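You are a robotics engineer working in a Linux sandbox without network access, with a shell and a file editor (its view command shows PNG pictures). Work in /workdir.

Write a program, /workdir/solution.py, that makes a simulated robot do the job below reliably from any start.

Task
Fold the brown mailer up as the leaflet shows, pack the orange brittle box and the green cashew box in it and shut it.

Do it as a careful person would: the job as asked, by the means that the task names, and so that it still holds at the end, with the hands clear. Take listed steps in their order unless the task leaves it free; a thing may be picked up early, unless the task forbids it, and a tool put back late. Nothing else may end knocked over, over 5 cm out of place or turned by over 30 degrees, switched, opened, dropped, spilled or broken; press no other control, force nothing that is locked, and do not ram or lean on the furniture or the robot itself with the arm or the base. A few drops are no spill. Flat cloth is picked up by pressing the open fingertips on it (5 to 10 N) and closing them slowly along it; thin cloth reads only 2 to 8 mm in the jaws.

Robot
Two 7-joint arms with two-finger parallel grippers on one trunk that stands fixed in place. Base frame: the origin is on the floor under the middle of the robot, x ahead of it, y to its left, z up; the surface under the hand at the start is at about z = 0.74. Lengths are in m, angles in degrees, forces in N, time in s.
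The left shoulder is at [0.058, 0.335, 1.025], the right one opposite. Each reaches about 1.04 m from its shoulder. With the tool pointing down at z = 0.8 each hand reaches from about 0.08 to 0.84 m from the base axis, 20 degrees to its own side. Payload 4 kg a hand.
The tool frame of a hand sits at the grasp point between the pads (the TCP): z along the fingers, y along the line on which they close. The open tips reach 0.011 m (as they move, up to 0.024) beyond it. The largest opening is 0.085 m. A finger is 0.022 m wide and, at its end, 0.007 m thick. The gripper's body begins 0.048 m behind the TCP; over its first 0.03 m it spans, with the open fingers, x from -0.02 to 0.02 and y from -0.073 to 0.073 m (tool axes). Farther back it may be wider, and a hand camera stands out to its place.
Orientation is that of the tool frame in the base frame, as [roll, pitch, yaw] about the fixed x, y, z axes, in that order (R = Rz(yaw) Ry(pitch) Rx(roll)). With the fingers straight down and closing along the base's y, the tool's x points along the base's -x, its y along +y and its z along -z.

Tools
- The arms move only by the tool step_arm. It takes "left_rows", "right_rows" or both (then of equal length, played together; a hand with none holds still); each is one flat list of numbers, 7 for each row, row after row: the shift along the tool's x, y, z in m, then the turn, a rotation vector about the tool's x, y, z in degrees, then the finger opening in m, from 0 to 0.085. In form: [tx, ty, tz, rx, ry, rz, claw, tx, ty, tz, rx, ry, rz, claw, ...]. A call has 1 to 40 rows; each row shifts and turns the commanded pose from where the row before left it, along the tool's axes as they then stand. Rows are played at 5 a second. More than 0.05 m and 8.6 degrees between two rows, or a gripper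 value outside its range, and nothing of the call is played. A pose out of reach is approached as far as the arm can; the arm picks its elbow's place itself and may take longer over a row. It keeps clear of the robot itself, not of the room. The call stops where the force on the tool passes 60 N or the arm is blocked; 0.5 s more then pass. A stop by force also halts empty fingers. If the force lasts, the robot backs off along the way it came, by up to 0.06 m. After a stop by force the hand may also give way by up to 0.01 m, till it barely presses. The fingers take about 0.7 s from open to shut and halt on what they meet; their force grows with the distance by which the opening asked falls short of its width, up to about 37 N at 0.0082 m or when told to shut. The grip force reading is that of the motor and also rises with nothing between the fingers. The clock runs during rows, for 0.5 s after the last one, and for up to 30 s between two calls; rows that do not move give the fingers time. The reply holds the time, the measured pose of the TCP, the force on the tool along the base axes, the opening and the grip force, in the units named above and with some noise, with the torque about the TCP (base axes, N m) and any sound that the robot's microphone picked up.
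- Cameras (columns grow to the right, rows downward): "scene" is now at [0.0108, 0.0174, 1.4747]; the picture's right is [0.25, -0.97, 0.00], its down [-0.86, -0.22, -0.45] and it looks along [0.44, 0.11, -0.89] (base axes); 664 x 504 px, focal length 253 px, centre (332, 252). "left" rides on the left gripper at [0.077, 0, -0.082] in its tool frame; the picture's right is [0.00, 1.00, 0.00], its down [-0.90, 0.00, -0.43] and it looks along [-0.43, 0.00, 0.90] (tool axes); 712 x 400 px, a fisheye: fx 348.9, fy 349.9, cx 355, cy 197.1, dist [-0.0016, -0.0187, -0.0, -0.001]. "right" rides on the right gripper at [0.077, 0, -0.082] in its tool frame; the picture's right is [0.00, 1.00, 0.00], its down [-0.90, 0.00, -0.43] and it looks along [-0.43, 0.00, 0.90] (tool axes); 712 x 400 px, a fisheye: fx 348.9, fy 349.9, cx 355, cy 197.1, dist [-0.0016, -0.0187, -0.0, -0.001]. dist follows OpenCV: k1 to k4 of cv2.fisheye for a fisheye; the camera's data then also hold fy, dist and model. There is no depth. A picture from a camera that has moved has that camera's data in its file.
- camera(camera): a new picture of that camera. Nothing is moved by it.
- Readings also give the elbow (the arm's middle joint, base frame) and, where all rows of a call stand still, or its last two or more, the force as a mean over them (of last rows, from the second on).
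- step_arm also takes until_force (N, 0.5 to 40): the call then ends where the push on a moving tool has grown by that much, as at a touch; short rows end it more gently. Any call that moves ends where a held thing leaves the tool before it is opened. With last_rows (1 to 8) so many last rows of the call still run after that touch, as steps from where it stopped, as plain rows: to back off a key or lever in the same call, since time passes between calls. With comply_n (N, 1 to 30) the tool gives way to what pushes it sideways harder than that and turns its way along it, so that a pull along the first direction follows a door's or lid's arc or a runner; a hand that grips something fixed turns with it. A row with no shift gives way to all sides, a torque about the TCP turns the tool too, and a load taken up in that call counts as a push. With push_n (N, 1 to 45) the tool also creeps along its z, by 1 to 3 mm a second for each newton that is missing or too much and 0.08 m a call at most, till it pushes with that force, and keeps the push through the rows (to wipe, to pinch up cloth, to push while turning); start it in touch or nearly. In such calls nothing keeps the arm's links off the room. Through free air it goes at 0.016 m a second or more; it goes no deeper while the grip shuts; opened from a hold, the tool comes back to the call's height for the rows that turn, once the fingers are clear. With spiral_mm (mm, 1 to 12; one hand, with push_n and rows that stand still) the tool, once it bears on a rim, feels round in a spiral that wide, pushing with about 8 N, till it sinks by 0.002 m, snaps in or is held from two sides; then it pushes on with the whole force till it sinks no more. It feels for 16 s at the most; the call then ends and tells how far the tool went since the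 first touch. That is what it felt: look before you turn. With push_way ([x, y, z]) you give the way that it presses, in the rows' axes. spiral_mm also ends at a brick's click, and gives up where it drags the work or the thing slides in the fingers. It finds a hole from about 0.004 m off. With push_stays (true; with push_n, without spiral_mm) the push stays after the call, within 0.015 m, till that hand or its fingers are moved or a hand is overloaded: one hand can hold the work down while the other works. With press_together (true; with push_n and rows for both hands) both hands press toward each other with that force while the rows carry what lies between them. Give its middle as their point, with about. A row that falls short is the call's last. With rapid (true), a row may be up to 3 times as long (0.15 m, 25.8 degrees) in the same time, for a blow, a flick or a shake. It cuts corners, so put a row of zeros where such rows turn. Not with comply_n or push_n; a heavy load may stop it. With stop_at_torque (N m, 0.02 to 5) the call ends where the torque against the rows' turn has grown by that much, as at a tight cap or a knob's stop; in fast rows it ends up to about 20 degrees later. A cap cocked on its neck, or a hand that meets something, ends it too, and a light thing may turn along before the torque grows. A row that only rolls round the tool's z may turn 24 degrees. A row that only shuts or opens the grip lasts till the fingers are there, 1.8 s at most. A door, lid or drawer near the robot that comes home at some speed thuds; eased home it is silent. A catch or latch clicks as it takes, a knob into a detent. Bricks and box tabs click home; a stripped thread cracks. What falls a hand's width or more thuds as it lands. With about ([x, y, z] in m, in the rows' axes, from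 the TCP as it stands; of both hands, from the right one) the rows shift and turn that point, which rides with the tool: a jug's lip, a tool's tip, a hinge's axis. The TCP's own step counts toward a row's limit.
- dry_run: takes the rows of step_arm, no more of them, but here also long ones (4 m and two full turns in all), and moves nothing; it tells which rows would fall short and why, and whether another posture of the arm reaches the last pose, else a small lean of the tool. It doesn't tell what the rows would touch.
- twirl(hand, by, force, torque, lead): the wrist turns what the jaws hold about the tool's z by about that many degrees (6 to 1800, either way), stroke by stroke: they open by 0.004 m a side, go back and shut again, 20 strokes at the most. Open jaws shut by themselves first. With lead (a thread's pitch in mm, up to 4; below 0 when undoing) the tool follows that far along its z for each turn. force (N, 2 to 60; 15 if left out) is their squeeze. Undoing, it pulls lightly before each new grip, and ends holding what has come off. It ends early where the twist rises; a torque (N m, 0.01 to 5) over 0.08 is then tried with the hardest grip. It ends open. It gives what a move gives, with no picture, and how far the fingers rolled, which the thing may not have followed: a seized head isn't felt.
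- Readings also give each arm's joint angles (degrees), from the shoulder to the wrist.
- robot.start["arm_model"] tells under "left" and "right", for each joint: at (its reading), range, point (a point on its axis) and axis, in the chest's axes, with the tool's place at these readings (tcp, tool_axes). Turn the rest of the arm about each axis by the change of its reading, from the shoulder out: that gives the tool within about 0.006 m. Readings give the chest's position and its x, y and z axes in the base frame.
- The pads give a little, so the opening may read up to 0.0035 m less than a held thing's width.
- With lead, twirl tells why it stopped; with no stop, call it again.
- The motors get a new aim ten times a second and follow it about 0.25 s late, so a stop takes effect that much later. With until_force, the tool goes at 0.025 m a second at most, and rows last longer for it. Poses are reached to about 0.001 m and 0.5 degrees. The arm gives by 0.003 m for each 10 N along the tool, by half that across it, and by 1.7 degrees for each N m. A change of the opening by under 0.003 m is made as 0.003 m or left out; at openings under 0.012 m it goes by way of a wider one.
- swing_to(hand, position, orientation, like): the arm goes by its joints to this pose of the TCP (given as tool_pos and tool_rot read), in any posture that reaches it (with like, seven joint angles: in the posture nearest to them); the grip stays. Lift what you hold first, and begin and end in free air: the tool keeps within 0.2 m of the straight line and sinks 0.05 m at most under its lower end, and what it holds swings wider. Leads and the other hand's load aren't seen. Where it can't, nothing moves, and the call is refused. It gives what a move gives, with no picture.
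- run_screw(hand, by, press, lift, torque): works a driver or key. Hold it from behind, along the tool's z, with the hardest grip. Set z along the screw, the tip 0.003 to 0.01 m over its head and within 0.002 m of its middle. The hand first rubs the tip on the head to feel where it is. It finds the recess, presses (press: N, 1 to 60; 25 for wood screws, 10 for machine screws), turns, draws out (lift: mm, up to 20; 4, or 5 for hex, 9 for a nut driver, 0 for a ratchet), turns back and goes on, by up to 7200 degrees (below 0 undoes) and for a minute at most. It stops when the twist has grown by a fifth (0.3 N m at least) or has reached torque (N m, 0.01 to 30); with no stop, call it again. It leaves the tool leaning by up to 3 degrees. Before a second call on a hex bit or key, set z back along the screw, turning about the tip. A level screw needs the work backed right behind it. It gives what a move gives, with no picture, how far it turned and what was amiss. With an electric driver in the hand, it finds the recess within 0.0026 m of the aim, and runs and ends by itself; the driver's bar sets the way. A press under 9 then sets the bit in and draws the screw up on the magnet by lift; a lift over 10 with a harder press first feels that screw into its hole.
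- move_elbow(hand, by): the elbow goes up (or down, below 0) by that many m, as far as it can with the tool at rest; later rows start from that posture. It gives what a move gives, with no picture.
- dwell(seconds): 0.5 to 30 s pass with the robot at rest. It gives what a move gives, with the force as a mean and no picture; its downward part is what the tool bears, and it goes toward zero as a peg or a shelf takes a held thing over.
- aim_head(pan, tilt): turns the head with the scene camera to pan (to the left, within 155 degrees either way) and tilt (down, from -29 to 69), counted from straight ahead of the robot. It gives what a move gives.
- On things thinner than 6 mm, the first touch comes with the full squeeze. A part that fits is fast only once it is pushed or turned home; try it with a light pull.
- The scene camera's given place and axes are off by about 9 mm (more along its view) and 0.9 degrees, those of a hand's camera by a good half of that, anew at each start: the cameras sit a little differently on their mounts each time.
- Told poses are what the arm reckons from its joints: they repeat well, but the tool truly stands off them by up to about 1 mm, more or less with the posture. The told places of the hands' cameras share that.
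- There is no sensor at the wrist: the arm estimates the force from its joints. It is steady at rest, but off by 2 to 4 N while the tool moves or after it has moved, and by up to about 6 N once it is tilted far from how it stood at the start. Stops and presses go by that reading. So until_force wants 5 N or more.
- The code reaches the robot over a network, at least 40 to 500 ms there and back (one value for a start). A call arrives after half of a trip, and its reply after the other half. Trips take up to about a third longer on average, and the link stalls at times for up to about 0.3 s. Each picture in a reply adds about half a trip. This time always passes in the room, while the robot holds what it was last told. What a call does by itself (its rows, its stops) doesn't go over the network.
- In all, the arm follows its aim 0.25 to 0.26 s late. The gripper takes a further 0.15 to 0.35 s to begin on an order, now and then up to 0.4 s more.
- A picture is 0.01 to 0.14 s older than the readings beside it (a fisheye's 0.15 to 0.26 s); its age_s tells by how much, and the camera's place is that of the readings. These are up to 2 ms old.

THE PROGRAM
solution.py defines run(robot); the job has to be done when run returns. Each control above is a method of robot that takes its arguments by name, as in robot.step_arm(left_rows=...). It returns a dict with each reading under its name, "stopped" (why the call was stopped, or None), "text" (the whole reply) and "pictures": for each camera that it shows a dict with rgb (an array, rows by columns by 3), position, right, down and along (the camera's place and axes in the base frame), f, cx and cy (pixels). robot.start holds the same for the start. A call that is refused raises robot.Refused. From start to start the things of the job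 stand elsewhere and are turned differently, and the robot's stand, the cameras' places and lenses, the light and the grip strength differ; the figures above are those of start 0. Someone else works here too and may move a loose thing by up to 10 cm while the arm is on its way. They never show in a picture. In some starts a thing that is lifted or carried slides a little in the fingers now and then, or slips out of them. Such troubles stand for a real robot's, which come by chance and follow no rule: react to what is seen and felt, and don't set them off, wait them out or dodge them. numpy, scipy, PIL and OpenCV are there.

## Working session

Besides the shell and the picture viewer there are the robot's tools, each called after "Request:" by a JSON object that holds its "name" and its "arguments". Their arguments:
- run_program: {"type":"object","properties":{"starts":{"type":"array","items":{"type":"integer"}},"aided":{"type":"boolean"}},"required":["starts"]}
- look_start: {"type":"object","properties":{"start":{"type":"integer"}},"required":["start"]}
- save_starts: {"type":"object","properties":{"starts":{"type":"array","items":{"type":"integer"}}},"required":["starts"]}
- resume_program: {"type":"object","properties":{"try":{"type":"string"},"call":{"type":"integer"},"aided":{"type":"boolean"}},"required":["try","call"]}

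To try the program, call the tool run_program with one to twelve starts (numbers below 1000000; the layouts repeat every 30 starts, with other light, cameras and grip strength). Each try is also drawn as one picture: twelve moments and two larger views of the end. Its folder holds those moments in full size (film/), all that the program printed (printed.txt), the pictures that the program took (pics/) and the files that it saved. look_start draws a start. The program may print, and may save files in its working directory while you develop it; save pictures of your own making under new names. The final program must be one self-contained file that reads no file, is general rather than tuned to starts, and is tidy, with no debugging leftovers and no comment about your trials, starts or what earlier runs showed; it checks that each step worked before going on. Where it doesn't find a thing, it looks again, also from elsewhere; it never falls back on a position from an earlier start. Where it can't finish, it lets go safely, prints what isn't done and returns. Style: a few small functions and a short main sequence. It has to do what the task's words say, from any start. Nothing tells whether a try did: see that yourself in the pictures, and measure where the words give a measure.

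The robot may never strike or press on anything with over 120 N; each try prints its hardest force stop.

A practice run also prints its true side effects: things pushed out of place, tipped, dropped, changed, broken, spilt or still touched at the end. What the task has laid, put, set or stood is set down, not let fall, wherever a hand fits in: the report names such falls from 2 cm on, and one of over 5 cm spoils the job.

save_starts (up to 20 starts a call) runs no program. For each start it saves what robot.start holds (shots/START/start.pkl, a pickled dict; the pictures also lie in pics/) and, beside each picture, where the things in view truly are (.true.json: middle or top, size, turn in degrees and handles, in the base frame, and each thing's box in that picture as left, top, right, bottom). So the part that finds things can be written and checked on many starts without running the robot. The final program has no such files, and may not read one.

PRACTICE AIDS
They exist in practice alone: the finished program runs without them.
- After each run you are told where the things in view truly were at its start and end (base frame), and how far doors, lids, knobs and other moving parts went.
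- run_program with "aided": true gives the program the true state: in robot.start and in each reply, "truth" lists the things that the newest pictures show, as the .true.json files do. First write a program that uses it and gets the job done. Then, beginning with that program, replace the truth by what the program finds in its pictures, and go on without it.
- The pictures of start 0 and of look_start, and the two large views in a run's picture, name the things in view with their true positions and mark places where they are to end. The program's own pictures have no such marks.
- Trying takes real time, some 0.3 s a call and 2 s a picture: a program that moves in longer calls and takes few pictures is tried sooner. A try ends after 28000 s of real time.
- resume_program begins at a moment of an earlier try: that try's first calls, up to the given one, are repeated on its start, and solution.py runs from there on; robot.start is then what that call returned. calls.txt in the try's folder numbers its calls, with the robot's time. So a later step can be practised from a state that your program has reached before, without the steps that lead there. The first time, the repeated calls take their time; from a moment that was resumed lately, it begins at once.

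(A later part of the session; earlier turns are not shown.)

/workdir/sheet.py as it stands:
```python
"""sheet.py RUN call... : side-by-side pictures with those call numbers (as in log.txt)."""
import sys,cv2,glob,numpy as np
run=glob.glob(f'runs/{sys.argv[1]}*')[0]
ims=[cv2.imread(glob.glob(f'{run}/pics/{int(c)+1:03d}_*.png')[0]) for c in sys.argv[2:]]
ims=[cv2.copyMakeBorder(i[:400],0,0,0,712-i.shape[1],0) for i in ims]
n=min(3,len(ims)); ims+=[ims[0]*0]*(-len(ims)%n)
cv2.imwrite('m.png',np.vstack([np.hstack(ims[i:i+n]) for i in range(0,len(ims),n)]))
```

```bash
cd /workdir; ./lg 1 190
```

```text
== right lift (resume at call 115, t=268.5)
116 hold L-18,1,25 f0,3,1 R189,-77,140 f-0,0,-2 | M-0,-1 y0.4 B=73 F=76 lbe=87 lfe=88 rbe=86 rfe=88
117 hold L-17,1,3 f-6,-3,20 R189,-77,140 f-1,0,-2 | M1,-0 y0.4
118 lift_side L-17,1,3 f-6,-3,20 R220,-0,19 w50 f-2,-1,-0 | M1,-0 y0.4
119 lift_side L-17,1,3 f-6,-3,20 R209,0,4 w51 f6,2,3 | M1,-0 y0.4
120 lift_side L-17,1,3 f-6,-3,20 R179,-0,57 w51 f5,-1,5 | M1,-0 y0.4 ri=39 rt=20
121 lift_side L-17,1,3 f-6,-3,20 R256,-0,9 f-2,0,-1 | M1,-0 y0.4 ri=15 rt=6
122 lift_side L-17,2,3 f-6,-1,20 R250,-0,51 f-1,0,-2 | M-1,1 y0.5 ro=19
123 park L-182,-71,140 f1,2,1 R190,-77,141 f-1,1,0 | M-1,-0 y0.3
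    fit brown [124, 125, 126] share 0.97 err -0,1 y-0.4 B=73/73 rbe=85/86 F=76/76 rfe=88/88 lbe=87/87 lfe=88/88 ro=19/19 ri=23/15 0.3s
    fit brown [124, 125, 126] share 0.78 err 0,2 y-0.2 B=74/73 rbe=85/86 F=75/76 rfe=88/88 lbe=86/87 lfe=88/88 0.2s
127 hold L-19,-0,25 f-1,1,0 R191,-77,141 f-1,0,0 | M0,-1 y0.4
128 hold L-17,1,3 f-5,-3,20 R191,-77,141 f-1,0,0 | M1,-0 y0.5
129 lift_side L-17,1,3 f-5,-3,21 R221,0,19 w50 f-1,1,-0 | M1,-0 y0.5 ro=8
130 lift_side L-17,1,3 f-5,-2,20 R208,-0,4 w51 f2,-0,3 | M1,-0 y0.5 ri=11 ro=2
131 lift_side L-17,1,3 f-5,-2,20 R176,0,55 w50 f1,1,-0 | M1,-0 y0.5 ri=19 ro=25 rt=8
132 lift_side L-17,1,3 f-4,-2,20 R256,-1,9 f-1,1,-1 | M1,-0 y0.5 ri=15 ro=18
133 lift_side L-17,1,3 f-4,-2,20 R251,-0,51 f-1,1,-1 | M1,-0 y0.5 ro=36
134 park L-180,-73,140 f1,1,2 R191,-77,141 f0,1,-1 | M1,-0 y0.5
    fit brown [135, 136, 137] share 0.94 err -0,1 y-0.4 B=73/73 rbe=86/86 F=76/76 rfe=88/88 lbe=86/87 lfe=88/88 ro=36/36 ri=24/16 0.2s
    fit brown [135, 136, 137] share 0.93 err -0,1 y-0.4 B=73/73 rbe=86/86 F=76/76 rfe=88/88 lbe=86/87 lfe=88/88 ro=35/36 ri=26/16 0.3s
== right side (resume at call 137, t=308.2)
138 pinch_ears L-100,0,81 w85 f-0,1,0 R190,-78,141 f0,1,-1 | M0,-1 y0.5
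139 pinch_ears L-100,1,65 w87 f-1,2,9 R190,-78,141 f0,1,-1 | M0,-1 y0.4 B=76 F=79
140 pinch_ears L-99,2,59 w53 f-1,-1,15 R190,-78,141 f0,1,-1 | M0,-1 y0.5 B=90 F=92 LID=-6
141 roll_side L-99,1,59 w53 f-2,-1,15 R255,0,9 f-2,0,-1 | M0,-1 y0.5
142 roll_side L-99,1,59 w53 f-2,-0,14 R126,1,114 w76 f-1,1,1 | M0,-1 y0.4 rbe=89 ri=31 ro=80 rt=15
143 roll_side L-99,0,59 w53 f-2,-1,16 R104,0,37 w76 f-3,1,1 | M0,-1 y0.4 ri=68 ro=90 rt=66
144 roll_side L-98,1,59 w53 f-0,-1,15 R90,30,28 w32 f0,-1,-2 | M0,0 y0.6 ri=82 rt=72
145 roll_side L-98,0,59 w53 f0,-1,14 R100,30,23 w10 f-2,2,-1 | M0,-1 y0.5 ri=111 rt=69
146 roll_side L-98,0,59 w53 f1,-1,14 R100,29,13 w10 f7,-6,38 | M0,-1 y0.5
147 roll_side L-98,-0,59 w53 f0,-1,14 R98,29,10 w14 f4,-5,37 <heard: click, click> | M0,-1 y0.5 ri=86 rt=94
148 roll_side L-98,0,59 w53 f-0,-1,14 R101,30,91 w40 f1,0,-3 | M0,-1 y0.5
149 fold_side L-100,-15,89 w51 f1,0,-0 R100,30,90 w40 f1,-1,-2 STOP stopped in row 2 (left hand): the held thing left the tool; the commanded pose is now the measured one | M-1,0 y0.4 LID=-1
150 fold_side L-101,-15,90 w51 f0,1,1 R100,30,91 w40 f1,-1,-2 | M-1,0 y0.4
151 park L-181,-73,140 f0,2,0 R190,-78,140 f-1,0,-2 | M-1,0 y0.3
    fit brown [152, 153, 154] share 0.94 err 0,1 y-0.4 B=90/91 rbe=86/90 F=88/91 rfe=87/90 lbe=87/87 lfe=88/86 ro=88/90 ri=88/86 rt=92/93 0.3s
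    fit brown [152, 153, 154] share 0.74 err 2,1 y-0.2 B=90/91 rbe=84/90 F=79/91 rfe=88/90 lbe=85/87 lfe=88/86 ro=37/90 ri=24/86 0.3s
== shift (resume at call 154, t=345.5)
155 pinch_side L-180,-75,140 f-1,2,2 R100,-0,85 w35 f-0,-0,-0 | M-0,-1 y0.4
156 pinch_side L-180,-75,140 f-1,2,2 R100,-0,45 w10 f-0,-2,9 | M-0,-1 y0.3
157 shift_tray L-180,-75,140 f-1,2,2 R101,-53,45 w10 f-2,-0,-0 | M0,-52 y-0.5
158 shift_tray L-180,-25,140 f-1,2,2 R100,-0,85 w35 f-0,1,-1 | M-1,0 y0.2
159 park L-180,-25,140 f1,1,0 R190,-25,140 f-1,1,-1 | M-1,0 y0.2
    fit brown [160, 161, 162] share 0.91 err 0,1 y-0.4 B=90/90 rbe=86/90 F=89/91 rfe=87/90 lbe=86/87 lfe=88/86 ro=88/90 ri=88/87 rt=92/92 0.3s
    fit brown [160, 161, 162] share 0.91 err 0,1 y-0.4 B=90/90 rbe=86/90 F=89/91 rfe=87/90 lbe=86/87 lfe=88/86 ro=88/90 ri=88/87 rt=92/92 0.3s
== left lift (resume at call 162, t=355.5)
163 hold L-179,-26,140 f-0,2,1 R18,-0,25 f-1,1,-2 | M-0,-1 y0.4
164 hold L-179,-27,140 f-1,2,0 R18,0,3 f4,-5,32 | M-0,-1 y0.4
165 lift_side L-220,-1,19 w50 f-0,1,2 R18,0,3 f4,-5,32 | M-0,-1 y0.3
166 lift_side L-208,1,4 w51 f-6,2,8 R18,0,3 f4,-5,32 | M-0,-1 y0.3
167 lift_side L-179,1,57 w51 f-7,1,7 R18,0,3 f4,-5,32 | M-0,-1 y0.3 li=44 lt=16
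168 lift_side L-255,-0,8 f-0,-0,2 R18,0,3 f4,-5,32 ELB0.39 | M-0,-1 y0.3 li=17 lt=3
169 lift_side L-250,-0,50 f1,1,2 R19,1,3 f5,-3,32 ELB0.39 | M3,0 y0.2 lo=20
170 park L-179,-26,140 f-1,2,1 R192,-26,140 f-1,1,-1 | M3,0 y0.1
    fit brown [171, 172, 173] share 0.93 err -1,0 y-0.3 B=90/90 rbe=86/90 F=89/91 rfe=87/90 lbe=86/87 lfe=88/88 ro=87/90 ri=88/87 rt=92/92 lo=19/20 li=25/18 0.3s
    fit brown [171, 172, 173] share 0.78 err -1,0 y-0.6 B=90/90 rbe=86/90 F=89/91 rfe=87/90 lbe=86/87 lfe=88/88 ro=87/90 ri=88/87 rt=92/92 0.3s
174 raise_elbow.move_elbow L-181,-28,140 f-0,1,2 R189,-25,140 f-1,2,-1 | M1,-0 y0.3
175 hold L-181,-28,140 f-0,2,1 R18,-1,25 f-1,1,0 | M1,-0 y0.3
176 hold L-181,-28,140 f-0,2,1 R19,0,3 f3,-5,31 | M1,-0 y0.3
177 lift_side L-221,-0,19 w50 f-0,2,2 R19,0,3 f3,-5,31 | M1,-0 y0.4 lo=7
178 lift_side L-208,0,5 w51 f-4,3,6 R19,0,3 f3,-5,31 | M1,-0 y0.4 li=13 lo=2
179 lift_side L-176,0,55 w50 f-2,1,0 R19,0,3 f3,-5,31 | M1,-0 y0.4 li=21 lo=25
180 lift_side L-256,-0,8 f-1,2,2 R19,1,3 f3,-5,31 ELB0.39 | M1,-0 y0.4 li=17 lo=18
181 lift_side L-251,0,50 f1,1,2 R18,1,3 f4,-3,31 ELB0.39 | M1,-0 y0.4 lo=35
182 park L-181,-27,141 f1,2,2 R189,-26,140 f-2,1,-0 | M1,-0 y0.4
    fit brown [183, 184, 185] share 0.92 err -1,0 y-0.5 B=90/90 rbe=86/90 F=89/91 rfe=87/90 lbe=86/87 lfe=88/88 ro=87/90 ri=88/87 rt=91/92 lo=35/35 li=26/19 0.3s
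    fit brown [183, 184, 185] share 0.92 err -1,0 y-0.5 B=90/90 rbe=86/90 F=89/91 rfe=87/90 lbe=86/87 lfe=88/88 ro=87/90 ri=88/87 rt=91/92 lo=33/35 li=29/19 0.3s
186 raise_elbow.move_elbow L-181,-28,139 f-1,2,2 R189,-25,140 f-2,1,-0 | M1,-0 y0.5
== left side (resume at call 186, t=400.7)
187 pinch_side L-181,-28,139 f0,1,2 R101,-0,85 w35 f-0,0,-1 | M1,-0 y0.5
188 pinch_side L-181,-28,139 f0,1,2 R100,-0,45 w10 f0,-1,10 | M0,-0 y0.3
189 roll_side L-256,0,7 f-1,1,3 R100,-0,44 w10 f-0,-1,10 ELB0.39 | M0,-0 y0.3
190 roll_side L-126,1,112 w75 f1,1,2 R100,-0,44 w10 f0,-0,9 | M0,-0 y0.3 li=27 lo=88 lt=8
191 roll_side L-104,0,36 w75 f1,1,3 R100,-0,44 w10 f0,-0,9 | M0,-0 y0.3 li=114 lt=22
192 roll_side L-90,30,27 w33 f-1,1,1 R100,0,44 w10 f-1,0,9 | M-1,1 y0.2 li=133 lt=19
193 roll_side L-100,31,21 w10 f2,2,0 R100,0,44 w10 f-1,0,9 | M-1,1 y0.2 lbe=90 li=124 lo=90 lt=54
194 roll_side L-101,32,12 w10 f1,1,5 R99,1,45 w10 f-1,1,0 STOP stopped in row 10 (left hand): the held thing left the tool; the commanded pose is now the measured one <heard: click, click> |
195 roll_side L-100,32,12 w9 f-9,-3,32 R100,1,45 w10 f-1,4,8 | M-1,2 y-0.3
196 roll_side L-98,32,10 w14 f-9,-2,33 R100,1,45 w10 f-1,3,8 | M-1,2 y-0.4 lfe=90 li=89 lt=92
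197 roll_side L-100,29,90 w40 f-1,1,-0 R100,0,45 w10 f-1,2,8 | M-1,1 y0.1
198 fold_side L-99,29,89 w40 f-1,1,-0 R101,-1,85 w35 f-1,1,-1 | M0,-0 y-0.3 ri=88 rt=91
199 park L-180,-29,140 f-0,2,2 R190,-25,140 f-0,0,-1 | M0,-0 y-0.3
    fit brown [200, 201, 202] share 0.95 err -1,1 y-0.3 B=90/90 rbe=86/90 F=89/91 rfe=87/90 lbe=86/90 lfe=86/90 ro=87/90 ri=88/88 rt=91/91 lo=88/90 li=88/89 lt=92/91 0.3s
    fit brown [200, 201, 202] share 0.76 err -2,1 y-0.4 B=90/90 rbe=85/90 F=89/91 rfe=87/90 lbe=86/90 lfe=88/90 ro=86/90 ri=88/88 rt=91/91 lo=36/90 li=26/89 0.3s
== orange (resume at call 202, t=431.4)
    fit orange [203] share 1.00 err 2,3 y-0.1  0.0s
204 pick L-401,87,60 w69 f-1,-0,2 R191,-24,140 f-1,1,-1 | M1,-1 y0.3
    fit orange [205] share 0.95 err 1,0 y-0.4  0.0s
206 pick L-398,84,30 w69 f-1,2,1 R191,-24,140 f-1,0,-1 | M1,-1 y0.3
207 pick L-397,85,5 w69 f0,2,3 R191,-24,140 f-1,0,-1 | M1,-1 y0.3
208 pick L-397,85,4 w43 f0,0,4 R191,-24,140 f-1,0,-2 | M1,-1 y0.3
209 put L-189,-22,34 w43 f-1,1,-0 R191,-24,140 f-1,0,-1 | M1,-1 y0.3 orange@-189,-23,39 y270
210 put L-21,-0,78 w43 f-0,1,0 R191,-24,140 f-0,0,-1 | M1,-1 y0.3 orange@-21,-2,82 y270
211 put L-21,1,14 w43 f-1,-0,1 R191,-24,140 f-1,0,-1 | M1,-1 y0.3 orange@-21,0,18 y270
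212 put L-21,1,7 w43 f-0,-0,6 R191,-24,140 f-1,0,-1 | M1,-1 y0.3 orange@-21,-1,12 y270
213 put L-21,-0,33 w52 f0,3,1 R191,-24,140 f-1,0,-1 | M1,-1 y0.3
214 pack L-10,-0,33 f0,2,1 R191,-24,140 f-1,0,-1 | M1,-1 y0.3 orange@-47,1,12 y271
215 pack L0,-52,137 w40 f-0,1,1 R191,-24,140 f-1,0,-1 | M1,-1 y0.3
216 park L-179,-33,138 f-1,2,1 R191,-24,140 f-1,0,-1 | M1,-1 y0.3
    fit brown [217, 218, 219] share 0.93 err -1,1 y-0.4 B=90/90 rbe=86/90 F=89/91 rfe=87/90 lbe=86/90 lfe=85/90 ro=87/90 ri=88/88 rt=91/91 lo=87/90 li=88/89 lt=92/91 0.3s
    fit brown [217, 218, 219] share 0.93 err -1,1 y-0.4 B=90/90 rbe=86/90 F=89/91 rfe=87/90 lbe=86/90 lfe=85/90 ro=87/90 ri=88/88 rt=91/91 lo=87/90 li=88/89 lt=92/91 0.3s
220 raise_elbow.move_elbow L-179,-33,138 f1,2,2 R191,-24,140 f-1,0,-1 | M1,-1 y0.4
== green (resume at call 220, t=462.3)
    fit green [221] share 1.00 err 2,4 y-0.4  0.0s
222 pick L-530,-23,60 w74 f-1,2,2 R191,-24,140 f-1,1,-0 | M1,-1 y0.4
    fit green [223] share 0.95 err 1,-2 y-1.0  0.0s
224 pick L-524,-25,30 w74 f-0,2,2 R191,-24,140 f-1,1,-0 | M1,-1 y0.4
225 pick L-524,-24,5 w74 f-1,2,2 R191,-24,140 f-1,1,-0 | M1,-1 y0.4
226 pick L-524,-24,3 w47 f-1,3,1 R191,-24,140 f-1,1,-0 | M1,-1 y0.4 green@-523,-26,10 y89
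227 put L-190,-20,35 w47 f-1,1,0 R191,-24,140 f-1,1,-0 | M1,-1 y0.4 green@-190,-19,41 y270
228 put L26,2,80 w47 f1,2,0 R191,-24,140 f-1,1,-0 | M1,-1 y0.4 green@27,2,86 y270
229 put L26,3,15 w47 f-0,1,1 R191,-24,140 f-1,1,-0 | M1,-1 y0.4 green@26,3,21 y270
230 put L26,3,7 w48 f-0,1,3 R191,-24,140 f-1,1,-0 | M1,-1 y0.4 green@26,3,13 y270
231 put L26,2,34 w57 f0,1,2 R191,-24,140 f-1,1,-0 | M1,-1 y0.4
232 pack L-1,-49,139 w40 f-0,2,1 R191,-24,140 f-1,0,-0 | M1,-1 y0.4
233 park L-180,-30,140 f0,1,0 R191,-24,140 f-1,1,-0 | M1,-1 y0.4
    fit brown [234, 235, 236] share 0.96 err -1,1 y-0.4 B=90/90 rbe=86/90 F=89/91 rfe=86/90 lbe=86/90 lfe=86/90 ro=88/90 ri=88/88 rt=91/91 lo=88/90 li=88/89 lt=92/90 0.3s
    fit brown [234, 235, 236] share 0.96 err -1,1 y-0.4 B=90/90 rbe=86/90 F=89/91 rfe=86/90 lbe=86/90 lfe=86/90 ro=88/90 ri=88/88 rt=91/91 lo=88/90 li=88/89 lt=92/90 0.3s
237 raise_elbow.move_elbow L-180,-30,140 f1,1,1 R191,-24,140 f-1,1,-0 | M1,-1 y0.4
== flap (resume at call 237, t=491.6)
238 fold_flap L-130,61,184 w40 f1,1,2 R191,-24,140 f-1,1,-0 | M1,-1 y0.4
239 fold_flap L-130,61,134 w3 f-1,1,2 R191,-24,140 f-1,1,-0 | M1,0 y0.2
240 fold_flap L-130,62,134 w3 f0,1,2 R-76,88,221 f-0,1,-0 | M1,0 y0.4
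241 crease L-131,62,134 w3 f1,2,2 R-76,23,158 f-1,-1,2 | M-0,0 y0.1 T=137
242 crease.dwell L-130,62,134 w3 f-1,2,3 R-76,23,156 f-1,-1,0 | M3,3 y2.1 orange@-46,3,12 y-87 green@27,8,13 y-89
243 crease L-130,61,134 w3 f-0,2,3 R-76,30,218 f1,1,-1 | M3,2 y2.2 T=83
244 fold_flap L-130,62,134 w3 f-0,2,2 R185,-51,214 f-1,2,-1 | M3,3 y2.0
245 fold_flap L-130,-50,189 w40 f-0,1,2 R185,-51,214 f-1,1,-1 | M3,2 y2.0
246 park L-180,-30,139 f-1,1,2 R190,-24,140 f-1,2,0 | M3,2 y2.0
    fit brown [247, 248, 249] share 0.91 err -1,1 y-0.5 B=89/90 rbe=86/90 F=89/91 rfe=86/90 lbe=86/90 lfe=85/90 ro=87/90 ri=88/88 rt=91/91 lo=87/90 li=88/89 lt=92/90 T=82/83 0.3s
    fit brown [247, 248, 249] share 0.83 err -1,1 y-0.5 B=90/90 rbe=86/90 F=89/91 rfe=86/90 lbe=86/90 lfe=86/90 ro=87/90 ri=88/88 rt=91/91 lo=87/90 li=88/89 lt=92/90 0.3s
== right wing (resume at call 249, t=535.1)
250 fold_wing L5,-85,74 w30 f1,2,2 R188,-33,140 f-1,2,-1 | M1,-1 y0.5
251 fold_wing L5,-61,34 w3 f-3,-1,11 R188,-33,140 f-1,2,-1 | M2,-0 y-0.2
252 fold_wing L6,-61,34 w3 f-2,1,8 R186,38,124 f-1,1,-2 | M2,-0 y-0.2
253 fold_wing L6,-61,34 w3 f-1,0,10 R131,86,125 f-1,0,-2 | M2,-0 y-0.2
254 crease L6,-61,34 w3 f-0,0,10 R52,40,125 f0,-1,-2 | M2,-0 y-0.1 rw=156
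255 crease.dwell L6,-61,33 w3 f-0,0,10 R51,40,124 f-0,-1,-2 | M2,-0 y-0.1
256 crease L6,-61,33 w3 f-0,-0,10 R128,29,126 f-2,0,-2 | M2,-0 y0.2 rw=92
257 fold_wing L6,-61,33 w3 f-1,1,7 R142,9,125 f-1,1,-2 | M2,-0 y0.2
258 fold_wing L5,-85,149 w30 f0,1,1 R142,9,125 f-1,0,-2 | M1,-1 y0.2
259 park L-183,-29,139 f1,2,1 R188,-33,140 f-2,1,-1 | M1,-1 y0.2
    fit brown [260, 261, 262] share 0.89 err -2,1 y-0.4 B=87/89 rbe=86/90 F=89/90 rfe=86/90 lbe=86/90 lfe=85/90 ro=87/90 ri=88/89 rt=91/91 lo=88/90 li=88/89 lt=92/90 T=82/83 rw=91/92 0.3s
    fit brown [260, 261, 262] share 0.84 err -1,1 y-0.4 B=87/89 rbe=86/90 F=89/90 rfe=86/90 lbe=86/90 lfe=86/90 ro=87/90 ri=88/89 rt=91/91 lo=87/90 li=88/89 lt=92/90 T=82/83 0.3s
== left wing (resume at call 262, t=581.5)
263 fold_wing L-182,-29,139 f0,2,1 R-4,-86,76 w30 f-0,0,-0 | M2,-1 y0.4
264 fold_wing L-182,-29,139 f1,2,1 R-4,-63,36 w3 f0,-2,14 | M2,-1 y0.4
265 fold_wing L-185,39,124 f-0,3,3 R-4,-63,35 w3 f0,-1,11 ELB0.41 | M2,0 y0.4
266 fold_wing L-131,86,124 f-0,3,2 R-4,-63,35 w3 f1,-2,15 | M2,0 y0.4
267 crease L-51,41,124 f-2,1,2 R-4,-62,35 w3 f1,-3,14 | M2,0 y0.5 lw=154
268 crease.dwell L-51,41,124 f-2,1,2 R-4,-62,34 w3 f1,-2,12 | M2,0 y0.1
269 crease L-127,31,124 f-0,2,3 R-4,-62,34 w3 f1,-1,10 | M2,0 y0.1 lw=91
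270 fold_wing L-142,11,123 f1,2,3 R-4,-62,34 w3 f0,-1,8 ELB0.39 | M2,0 y0.1
271 fold_wing L-142,11,123 f0,1,3 R-4,-87,151 w30 f-1,1,-1 ELB0.39 | M2,0 y0.2 F=90
272 park L-182,-30,138 f1,3,2 R190,-32,141 f-0,1,-0 | M2,0 y0.2
    fit brown [273, 274, 275] share 0.90 err -1,0 y-0.4 B=88/89 rbe=86/90 F=89/90 rfe=86/90 lbe=86/90 lfe=86/90 ro=87/90 ri=88/89 rt=91/91 lo=88/90 li=88/89 lt=92/90 T=82/83 rw=91/92 lw=89/9
    fit brown [273, 274, 275] share 0.85 err -1,0 y-0.4 B=88/89 rbe=86/90 F=89/90 rfe=85/90 lbe=86/90 lfe=86/90 ro=87/90 ri=88/89 rt=91/91 lo=88/90 li=88/89 lt=92/90 T=82/83 rw=91/92 0.4s
== lid (resume at call 275, t=630.3)
276 shut_lid L-140,-0,79 f2,1,3 R189,-31,141 f0,1,-1 | M1,-0 y0.4
277 shut_lid L-106,1,62 f-3,-1,21 R189,-32,141 f-0,1,-1 | M3,-0 y-0.1 orange@-46,2,12 y-89 green@28,4,13 y269
278 shut_lid L-106,1,62 f-3,-1,21 R-39,28,147 w85 f-1,1,-0 | M3,-0 y-0.1
279 shut_lid L-106,1,62 f-3,-1,20 R-39,-40,120 w85 f-2,2,1 | M3,-0 y-0.1 LID=45
280 shut_lid L-106,1,62 f-3,-0,20 R-39,-17,108 w54 f-2,-2,2 | M3,-0 y-0.1 LID=48 T=112
281 shut_lid L-106,1,61 f-4,-0,20 R-38,-25,82 w54 f1,2,-1 | M3,-0 y-0.1 LID=65 T=115
282 shut_lid L-107,1,61 f-4,-0,20 R-39,-38,77 w85 f-1,3,1 | M3,-0 y-0.1 T=104
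283 shut_lid L-107,1,61 f-4,-0,20 R-39,-45,51 w85 f-1,-1,1 | M3,-0 y-0.1 LID=89 T=91
284 shut_lid.dwell L-107,2,61 f-3,-0,20 R-39,-44,50 w85 f-0,1,-0 | M3,-0 y-0.1
285 shut_lid L-107,2,61 f-4,-1,20 R-39,-64,111 w85 f-1,-0,0 | M3,-0 y-0.1 LID=86
286 park L-107,2,61 f-4,-0,20 R189,-31,141 f0,1,-2 | M3,1 y-0.1
287 park L-182,-30,139 f-1,2,1 R189,-31,141 f1,1,-1 | M3,1 y-0.1
    fit brown [288, 289, 290] share 0.97 err -0,0 y-0.3 B=90/91 rbe=86/90 F=89/89 rfe=85/90 lbe=86/90 lfe=86/90 ro=87/90 ri=88/89 rt=90/90 lo=87/90 li=88/89 lt=92/90 T=85/93 rw=91/92 lw=89/9
    fit brown [288, 289, 290] share 0.61 err -1,0 y-0.4 B=90/91 rbe=86/90 F=89/89 rfe=85/90 lbe=86/90 lfe=86/90 ro=87/90 ri=88/89 rt=90/90 lo=87/90 li=88/89 lt=92/90 T=82/93 rw=92/92 lw=88/9
```

```bash
cd /workdir
mkdir -p keep && cp -r src keep/src_054; python3 sheet.py 054 288 289 290 273 274 275
```

```text
Traceback (most recent call last):
  File "/workdir/sheet.py", line 4, in <module>
    ims=[cv2.imread(glob.glob(f'{run}/pics/{int(c)+1:03d}_*.png')[0]) for c in sys.argv[2:]]
                    ~~~~~~~~~~~~~~~~~~~~~~~~~~~~~~~~~~~~~~~~~~~~~^^^
IndexError: list index out of range
```

View /workdir/m.png

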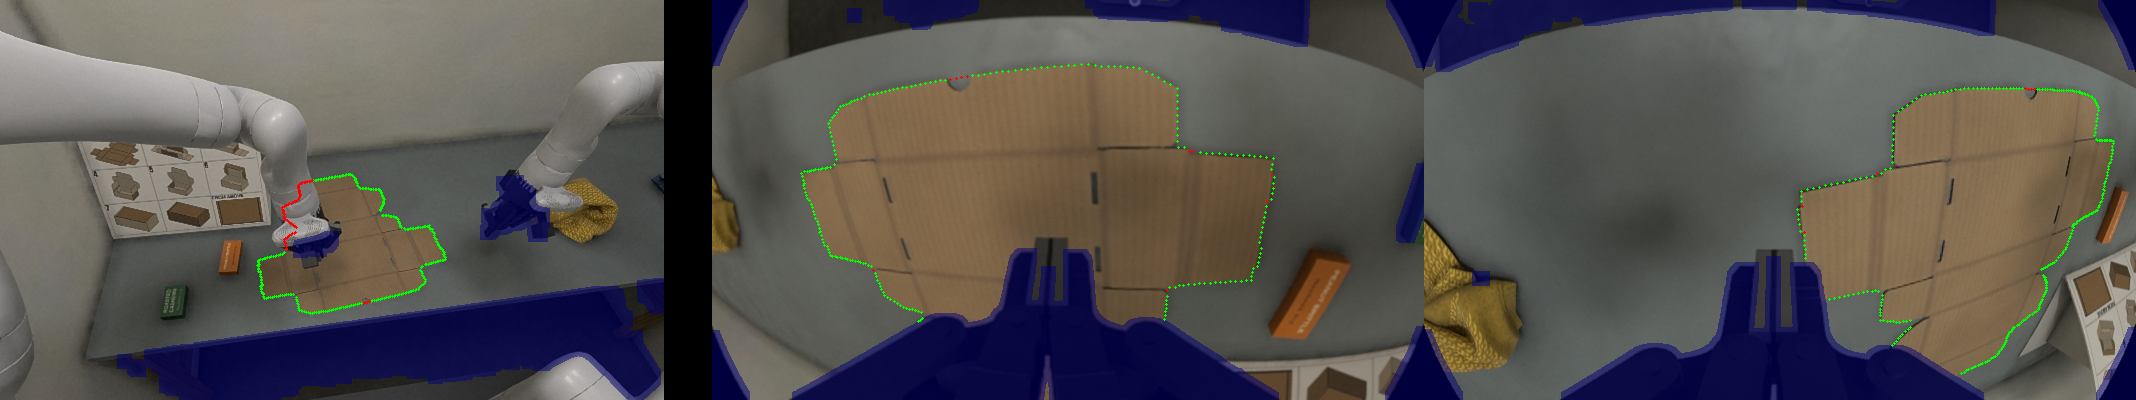

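```bash
cd /workdir && ls && wc -l src/* && cat build.sh && cat src/a_model.py src/b_vision.py
```

```text
build.sh
c.py
c2.py
cam.py
chk.py
dbg.py
dry.py
e1.py
e2.py
e3.py
e4.py
e5.py
e6.py
e7.py
e8.py
e9.py
flt
geo.py
keep
kin.py
lg
lib.py
m.png
m2.png
mean.npy
mk.sh
pics
replay.py
room.py
room2.py
runs
sheet.py
shots
solution.py
src
start0
steps.py
steps_051.py
tab.py
v1.py
v2.py
v3.py
v4.py
  126 src/a_model.py
  133 src/b_vision.py
  153 src/c_rig.py
  285 src/d_steps.py
   66 src/e_pack.py
   47 src/f_main.py
   88 src/z_dbg.py
  898 total
#!/bin/bash
# ./build.sh            final
# ./build.sh dbg [LAST|-] [RUNDIR FIRST]
cd /workdir
cat src/[a-y]_*.py > solution.py
if [ "$1" = dbg ]; then
  cat src/z_dbg.py >> solution.py
  python3 - "$2" "$3" "$4" >> solution.py <<'P'
import sys,pickle
last,run,first=sys.argv[1:4]
print('LAST =',repr(last if last not in ('','-') else None)); print('FIRST =',repr(first or None))
if first:
    s=pickle.load(open(f'runs/{run}/states.pkl','rb'))[first]; print('STATE =',repr(s)); print('resume at call',s['call'],file=sys.stderr)
P
fi
python3 -c "import solution"
"""Fold the mailer, pack the two small boxes in it and shut it.

Places on the mailer are (u, v, z) in mm: u to the right, v toward the lid, z up from the table.
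"""
import re

import cv2
import numpy as np
from scipy.optimize import least_squares
from scipy.spatial.transform import Rotation as Rot

TABLE = 0.740
CARD = 2.7
CARTONS = {'orange': (95, 45, 18), 'green': (80, 50, 20)}
DOWN = np.diag([-1.0, 1.0, -1.0])


class Trouble(Exception):
    """A step did not work."""


# ---------------------------------------------------------------- geometry

def rot(axis, deg):
    return Rot.from_euler(axis, deg, degrees=True).as_matrix()


def cs(deg):
    return np.cos(np.radians(deg)), np.sin(np.radians(deg))


def reach(w):
    """How far the fingertips stand beyond the TCP at the opening w (both in m)."""
    return 0.011 + np.sqrt(0.0575 ** 2 - (w / 2 - 0.0057) ** 2) - 0.044


def tool(cam, to=0, lean=0):
    """Fingers down with the camera toward the bearing `cam`; the wrist leans by `lean` toward the bearing `to`."""
    return rot('z', to) @ rot('y', lean) @ rot('z', cam - to + 180) @ DOWN


class Frame:
    """A place and a turn on the table."""

    def __init__(self, x, y, yaw):
        self.o, self.yaw, self.R = np.array([x, y, TABLE]), yaw, rot('z', yaw)

    def point(self, p):
        return self.o + np.asarray(p, float) @ self.R.T / 1000

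    def pose(self, tip, R, w=0.0, side=0):
        """The tool's pose with its tip (side 0) or one pad's tip (side 1 or -1) at `tip`."""
        R = self.R @ R
        return self.point(tip) - R @ [0, side * w / 2, reach(w)], R, w


# ---------------------------------------------------------------- the mailer's blank

def blank_panels():
    """For each panel: its parent, a point and the direction of its crease, and its outline."""
    def both_halves(half):
        return half + [(-u, v) for u, v in half[::-1]]
    panels = {
        'base': (None, None, None, both_halves([(103.3, -61.5), (103.3, 61.5)])),
        'front': ('base', (0, -61.5), (-1, 0), both_halves([(100, -61.5), (100, -124)])),
        'back': ('base', (0, 61.5), (1, 0), both_halves([(100, 61.5), (100, 124.5)])),
        'lid': ('back', (0, 124.5), (1, 0), both_halves([(92, 124.5), (92, 244)])),
        'flap': ('lid', (0, 244), (1, 0), both_halves([(88, 244), (88, 288), (83, 299), (72, 303.5)])),
    }
    ear = [(100, 64.5), (156, 64.5), (160, 68), (160, 106), (135, 120), (100, 123)]
    inner = [(173.1, 59), (236, 56), (236, 43), (239.5, 41), (239.5, 23), (236, 21)]
    for side, s in (('right', 1), ('left', -1)):
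        for name, parent, outline in (
                ('back ear', 'back', ear),
                ('front ear', 'front', [(u, -v) for u, v in ear]),
                ('wing', 'lid', [(91.8, 128), (100, 128.5), (114, 135), (126, 146), (138, 162), (147, 179),
                                 (147, 220), (91.8, 238)]),
                ('outer', 'base', [(103.3, -62), (166.2, -62.5), (166.2, 62.5), (103.3, 62)]),
                ('top', side + ' outer', [(166.2, -60), (173.1, -60), (173.1, 60), (166.2, 60)]),
                ('inner', side + ' top', inner + [(u, -v) for u, v in inner[::-1]])):
            panels[f'{side} {name}'] = (parent, (s * outline[0][0], 0), (0, -s), [(s * u, v) for u, v in outline])
    return panels


PANELS = blank_panels()


def placements(angles):
    """The turn and shift that take each panel's middle plane from the flat blank to its folded place."""
    placed = {'base': (np.eye(3), np.array([0, 0, CARD / 2]))}
    for name, (parent, point, axis, _) in PANELS.items():
        if parent:
            Q = cv2.Rodrigues(np.radians(angles.get(name, 0)) * np.array([*axis, 0.0]))[0]
            (R, t), point = placed[parent], np.array([*point, 0.0])
            placed[name] = R @ Q, R @ (point - Q @ point) + t
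    return placed


def spot(panel, u, v, angles, face=-1):
    """Place and normal of the outside (face -1) or inside (face 1) of a panel at (u, v) of the flat blank."""
    R, t = placements(angles)[panel]
    return R @ [u, v, face * CARD / 2] + t, face * R[:, 2]


def rim_points(outline, low, high, pitch):
    """Points along an outline, once at each of two heights."""
    corners = np.array(outline, float)
    points = np.vstack([np.linspace(a, b, int(np.linalg.norm(b - a) / pitch) + 1, endpoint=False)
                        for a, b in zip(corners, np.roll(corners, -1, 0))])
    return np.array([np.c_[points, np.full(len(points), z)] for z in (low, high)])


RIMS = {name: rim_points(panel[3], -CARD / 2, CARD / 2, 5) for name, panel in PANELS.items()}


def mailer_shape(frame, angles):
    """The rims of both faces of every panel, in the base frame."""
    return [frame.point(RIMS[name] @ R.T + t) for name, (R, t) in placements(angles).items()]


def carton_shape(colour, floor=0.0):
    """Like mailer_shape, for the small box of that colour lying at the height `floor`."""
    length, width, height = CARTONS[colour]
    corners = np.array([(1, -1), (1, 1), (-1, 1), (-1, -1)]) * [length / 2, width / 2]
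    rims = rim_points(corners, floor, floor + height, 3)
    return lambda frame, angles: [frame.point(rims)]


# ---------------------------------------------------------------- vision

class View:
    """A picture, with the colours of its pixels counted from the table's."""

    def __init__(self, name, picture, mounts):
        self.name, self.data, self.mounts = name, picture, mounts
        self.axes = np.array([picture[key] for key in ('right', 'down', 'along')])
        rgb = cv2.GaussianBlur(picture['rgb'].astype(np.float32), (0, 0), 0.7) + 6
        tint = np.log(rgb[..., :2] / rgb[..., 2:])
        top = table_grid(0.32, 0.75, -0.55, 0.4, 0.01)
        seen = self.sample(tint, top)[self.sample(rgb[..., 1], top) > 50]
        table = np.median(seen[seen[:, 0] < np.percentile(seen[:, 0], 20) + 0.15], 0)
        red, green = (tint - table.astype(np.float32)).transpose(2, 0, 1)
        dark = (rgb.max(2) < 0.4 * np.median(self.sample(rgb[..., 0], top))).astype(np.uint8)
        self.size, self.clear = red.shape, 1 - cv2.dilate(cv2.erode(dark, np.ones((5, 5))), np.ones((15, 15)))
        self.colours = {'brown': np.clip((red - 0.1) / 0.3, 0, 1) * (red < 1.0),
                        'orange': np.clip((red - green - 0.33) / 0.14, 0, 1),
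                        'green': np.clip((green - red - 0.06) / 0.14, 0, 1)}

    def project(self, points):
        """Pixels of base-frame points; the mount (mm, degrees) corrects the camera's told pose."""
        mount, c = self.mounts[self.name], self.data
        turn = cv2.Rodrigues(np.radians(mount[3:]))[0]
        p = (points - c['position']) @ (turn @ self.axes).T + mount[:3] / 1000
        r = np.hypot(p[..., 0], p[..., 1]) + 1e-9
        angle = np.arctan2(r, p[..., 2])
        if c.get('model') == 'fisheye':
            angle = np.minimum(angle, 1.4)
            radius = angle * np.polyval([*c['dist'][::-1], 1], angle ** 2)
        else:
            radius = np.tan(np.minimum(angle, 1.4))
        return p[..., :2] * (radius / r)[..., None] * [c['f'], c.get('fy', c['f'])] + [c['cx'], c['cy']]

    def sample(self, image, points):
        return lookup(image, self.project(points))

    def silhouette(self, outlines):
        mask = np.zeros(self.size, np.uint8)
        for faces in outlines:
            for face in self.project(faces):
                cv2.fillPoly(mask, [np.round(face * 16).astype(np.int32)], 1, shift=4)
        return mask.astype(np.float32)

    def outline(self, outlines):
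        """The rim points that stand against the background: their numbers, pixels and outward normals."""
        pixels = [self.project(faces) for faces in outlines]
        normals = []
        for faces in pixels:
            rim = faces.mean(0)
            along = np.roll(rim, -1, 0) - np.roll(rim, 1, 0)
            n = along[:, ::-1] * [1, -1] / (np.linalg.norm(along, axis=1, keepdims=True) + 1e-9)
            normals.append(n * np.sign((n * (rim - rim.mean(0))).sum()))
        pixels, normals = np.concatenate(pixels, 1), np.vstack(normals)
        face = ((pixels[1] - pixels[0]) * normals).sum(1) > 0
        number = np.arange(len(face)) + face * len(face)
        pixels = pixels.reshape(-1, 2)[number]
        beyond = pixels[:, None] + normals[:, None] * np.c_[[2, 3.5, 5]]
        free = lookup(self.clear - self.silhouette(outlines), beyond).min(1) > 0.9
        return number[free], pixels[free], normals[free]

    def edges(self, colour, pixels, normals, span):
        """How far along each normal the colour ends, within `span` pixels; NaN where no such edge shows."""
        steps = np.arange(-span - 2.5, span + 3)
        profile = lookup(self.colours[colour], pixels[:, None] + normals[:, None] * steps[:, None], np.nan)
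        windows = np.lib.stride_tricks.sliding_window_view(profile, 6, axis=1)
        drop = np.nan_to_num(windows @ [1, 1, 1, -1, -1, -1] / 3)
        best = np.argmax(drop - 0.2 * np.abs(np.arange(-span, span + 1)) / span, 1)
        window = windows[np.arange(len(best)), best]
        level = (window - window[:, 5:]) / np.maximum(window[:, :1] - window[:, 5:], 0.1)
        return np.where(drop[np.arange(len(best)), best] > 0.45, best - span + np.clip(level, 0, 1).sum(1) - 3, np.nan)


def lookup(image, pixels, outside=0):
    pixels = pixels.astype(np.float32)
    if not pixels.size:
        return np.zeros(pixels.shape[:-1], np.float32)
    return cv2.remap(image, pixels[..., 0], pixels[..., 1], cv2.INTER_LINEAR, borderValue=outside)


def table_grid(x0, x1, y0, y1, pitch, z=0.0):
    x, y = np.meshgrid(np.arange(x0, x1, pitch), np.arange(y0, y1, pitch), indexing='ij')
    return np.dstack([x, y, np.full(x.shape, TABLE + z)])


def search(view, colour, shape, frame, angles, turns):
    """The place and turn at which the shape's silhouette best covers its colour, anywhere on the table."""
    pitch = 0.005
    grid = table_grid(-0.2, 1.3, -0.85, 0.65, pitch)
    seen = view.sample(2 * view.colours[colour] - 1, grid)
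    spectrum, half = np.fft.rfft2(seen), np.array(seen.shape) // 2
    best = (-np.inf, frame)
    for turn in turns:
        cover = view.sample(view.silhouette(shape(Frame(*frame.o[:2], frame.yaw + turn), angles)), grid)
        score = np.fft.fftshift(np.fft.irfft2(spectrum * np.fft.rfft2(cover).conj(), seen.shape))
        shift = np.unravel_index(score.argmax(), score.shape) - half
        if score.max() > best[0]:
            best = score.max(), Frame(*(frame.o[:2] + shift * pitch), frame.yaw + turn)
    return best[1]


def fit(views, colour, shape, frame, angles, calibrate=False):
    """Fit the place, the turn and the fold angles to the colour's edges, and on request the cameras' mounts.

    Gives the share of the outline that was found, the frame and the angles.
    """
    cameras = sorted({view.name for view in views}) if calibrate else []
    prior = np.r_[frame.o[:2] * 1000, frame.yaw, list(angles.values()), np.zeros(6 * len(cameras))]
    spread = np.r_[100, 100, 30, np.full(len(angles), 2.0), np.tile([3, 3, 3, 0.4, 0.4, 0.4], len(cameras))]

    def unpack(x):
        views[0].mounts.update(zip(cameras, x[3 + len(angles):].reshape(-1, 6)))
        return Frame(x[0] / 1000, x[1] / 1000, x[2]), dict(zip(angles, x[3:]))

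    def misfit(x, matches, scale):
        points = np.concatenate(shape(*unpack(x)), 1).reshape(-1, 3)
        gaps = np.concatenate([((view.project(points[number]) - target) * normals).sum(1)
                               for view, number, target, normals in matches])
        return np.r_[gaps / (1 + (gaps / scale) ** 2) ** 0.25, (x - prior) / spread]

    x = prior.copy()
    for span in (16, 12, 8, 5, 3, 3):
        outlines, matches, offsets = shape(*unpack(x)), [], []
        for view in views:
            number, pixels, normals = view.outline(outlines)
            offset = view.edges(colour, pixels, normals, span)
            found = ~np.isnan(offset)
            matches.append((view, number[found], (pixels + normals * offset[:, None])[found], normals[found]))
            offsets += list(offset)
        x = least_squares(misfit, x, args=(matches, span / 6), x_scale=spread, max_nfev=6).x
    return (np.abs(offsets) < 2).sum() / max(len(offsets), 30), *unpack(x)
```

```bash
cd /workdir && cat src/c_rig.py
```

```text
# ---------------------------------------------------------------- motion

# Where the mailer lies for the front and back walls, for the right side wall, and for the rest.
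WORK, SIDE, TRAY = Frame(0.45, -0.23, -90), Frame(0.487, -0.22, -90), Frame(0.435, -0.22, -90)
PARK = Frame(0.46, -0.225, -90)


def between(a, b, t):
    """The pose at the share t of the way from a to b."""
    turn = Rot.from_matrix(a[1].T @ b[1]).as_rotvec()
    return a[0] + t * (b[0] - a[0]), a[1] @ Rot.from_rotvec(t * turn).as_matrix(), a[2] + t * (b[2] - a[2])


def apart(a, b):
    """The distance (m) and the angle (degrees) between two poses."""
    return np.array([np.linalg.norm(b[0] - a[0]), np.degrees(Rot.from_matrix(a[1].T @ b[1]).magnitude())])


def split(paths, step):
    """Cut the hands' paths into rows that the arms can play: for each row, a pose for each hand."""
    rows = [{hand: hand.aim for hand in paths}]
    for i in range(max(map(len, paths.values()))):
        legs = {hand: (rows[-1][hand], path[min(i, len(path) - 1)]) for hand, path in paths.items()}
        count = max(int(np.ceil((apart(*leg) / [step, 8.4]).max())) for leg in legs.values())
        for t in np.linspace(0, 1, max(count, 1) + 1)[1:]:
            rows.append({hand: between(*leg, t) for hand, leg in legs.items()})
    return rows[1:]


class Hand:
    """One hand. Places (mm) and bearings are given as for the right hand; the left hand mirrors them."""

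    def __init__(self, rig, name, sign):
        self.rig, self.name, self.sign = rig, name, sign
        self.aim = self.measured()

    def read(self, what):
        return np.array(self.rig.last[f'{self.name}_{what}'])

    def measured(self):
        return self.read('tool_pos'), rot('xyz', self.read('tool_rot')), min(float(self.read('width')), 0.085)

    def at(self, tip, cam=270, to=0, lean=0, w=0, side=0, spin=0, frame=None):
        """The pose with the tip at `tip`; see tool and Frame.pose. `spin` then turns it about the u axis."""
        if self.sign < 0:
            cam, to = 180 - cam, 180 - to
        R = rot('x', spin) @ tool(cam, to, lean)
        return (frame or self.rig.box).pose(np.multiply(tip, [self.sign, 1, 1]), R, w / 1000, self.sign * side)

    def touch(self, place, normal, cam, to, lean, gap=0):
        """The pose in which the shut fingertips touch a face of the card."""
        return self.at(place + normal * (gap + np.abs(normal @ tool(cam, to, lean)) @ [11, 7, 0]), cam, to, lean)

    def row(self, pose):
        """The numbers of the row that leads from the commanded pose to this one."""
        (p, R, _), self.aim = self.aim, pose
        turn = Rot.from_matrix(R.T @ pose[1]).as_rotvec(degrees=True)
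        return [float(x) for x in (*(pose[0] - p) @ R, *turn, np.clip(pose[2], 0, 0.085))]

    def bearing(self, R):
        """The camera's bearing, counted without a jump over the wrist's range of roll."""
        R = rot('z', 90) @ R
        x = Rot.align_vectors([[0, 0, -1]], [R[:, 2]])[0].apply(R[:, 0])
        return (np.degrees(np.arctan2(x[1], self.sign * x[0])) + 45) % 360 - 45

    def route(self, goal, height):
        """Up to `height` (mm), across, and down to `goal`."""
        a, b = ((np.r_[p[:2], max(p[2], TABLE + height / 1000)], R, w) for p, R, w in (self.aim, goal))
        start, end = self.bearing(a[1]), self.bearing(b[1])
        rolls = [(between(a, b, t)[0], tool(self.sign * (start + t * (end - start) - 90)), b[2]) for t in (1 / 3, 2 / 3)]
        return [a, *rolls * bool(abs(end - start) > 120), b, goal]

    def move(self, *poses, **options):
        return self.rig.play({self: poses}, **options)

    def go(self, goal, height):
        self.move(*self.route(goal, height), step=0.045)

    def expect_grip(self, low, high, what):
        if not low <= 1000 * self.read('width') <= high:
            raise Trouble(f'the {self.name} hand does not hold {what}')


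class Rig:
    """The robot, and the mailer as it was last seen."""

    def __init__(self, robot):
        self.robot, self.last = robot, robot.start
        self.hands = self.left, self.right = Hand(self, 'left', -1), Hand(self, 'right', 1)
        self.mounts = {name: np.zeros(6) for name in ('scene', 'left', 'right')}
        self.box, self.angles, self.clicks, self.calibrated = WORK, {}, 0, False

    def do(self, control, **arguments):
        self.last = getattr(self.robot, control)(**arguments)
        self.clicks += self.last.get('heard', '').count('click')

    def play(self, paths, step=0.03, **options):
        """Move hands together, each through its list of poses. Tells whether a touch ended the move."""
        rows = split(paths, step)
        while rows:
            goals = {hand: hand.aim for hand in self.hands}
            numbers = {hand.name + '_rows': [x for row in rows[:40] for x in hand.row(row[hand])] for hand in rows[0]}
            self.do('step_arm', **numbers, **options)
            why = self.last['stopped'] or ''
            short = [hand for hand in self.hands if f'{hand.name} hand out of reach' in self.last['text']]
            for hand in self.hands if why else short:
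                hand.aim = *hand.measured()[:2], hand.aim[2]
            if 'left the tool' in why:
                rows = rows[int(re.search(r'row (\d+)', why).group(1)) - 1:]
                rows = split({hand: [row.get(hand, goals[hand]) for row in rows] for hand in self.hands}, step)
            elif short or 'blocked' in why or 'passed its limit' in why:
                raise Trouble(why or f'the {short[0].name} hand could not reach its place')
            elif why:
                return True
            else:
                rows = rows[40:]
        return False

    def views(self, *cameras):
        return [View(name, self.robot.camera(camera=name)['pictures'][name], self.mounts) for name in cameras]


def park(rig, *hands, tip=(185, -50, 140), cam=270, lean=10):
    """Take hands to where they are clear of the mailer and their cameras see it."""
    rig.play({hand: hand.route(hand.at(tip, cam, 0, lean, frame=PARK), 110) for hand in hands}, step=0.045)
    for hand in hands:
        if apart(hand.aim, hand.measured())[0] > 0.0025:
            hand.aim = *hand.measured()[:2], 0.0


def raise_elbow(rig):
    """Bring the left elbow in over the arm, away from the room's side wall."""
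    if rig.left.read('elbow')[1] > 0.24:
        rig.do('move_elbow', hand='left', by=0.2)


def get_ready(rig):
    """Bring both arms into the posture that leaves their wrists room to roll, and aim the head at the table."""
    rig.play({hand: [(np.r_[hand.aim[0][:2], 1.09], hand.aim[1], 0.0)] for hand in rig.hands})
    for hand, y, posture in ((rig.left, 0.15, [20, 25, -10, 85, 5, 70, 150]), (rig.right, -0.25, [-20, 30, -55, 90, 28, 72, 140])):
        hand.aim = np.array([0.44, y, 1.09]), DOWN, 0.0
        rig.do('swing_to', hand=hand.name, position=list(hand.aim[0]), orientation=[180, 0, 180], like=posture)
    rig.do('aim_head', pan=-8, tilt=57)


def let_go(rig):
    """Open the fingers a little and draw both hands back along them."""
    for hand in rig.hands:
        p, R, w = hand.measured()
        w = min(w + 0.012, 0.085) if w > 0.002 else 0.0
        hand.move(*[(p, R, w)] * 3, (p - 0.07 * R[:, 2], R, w))
```

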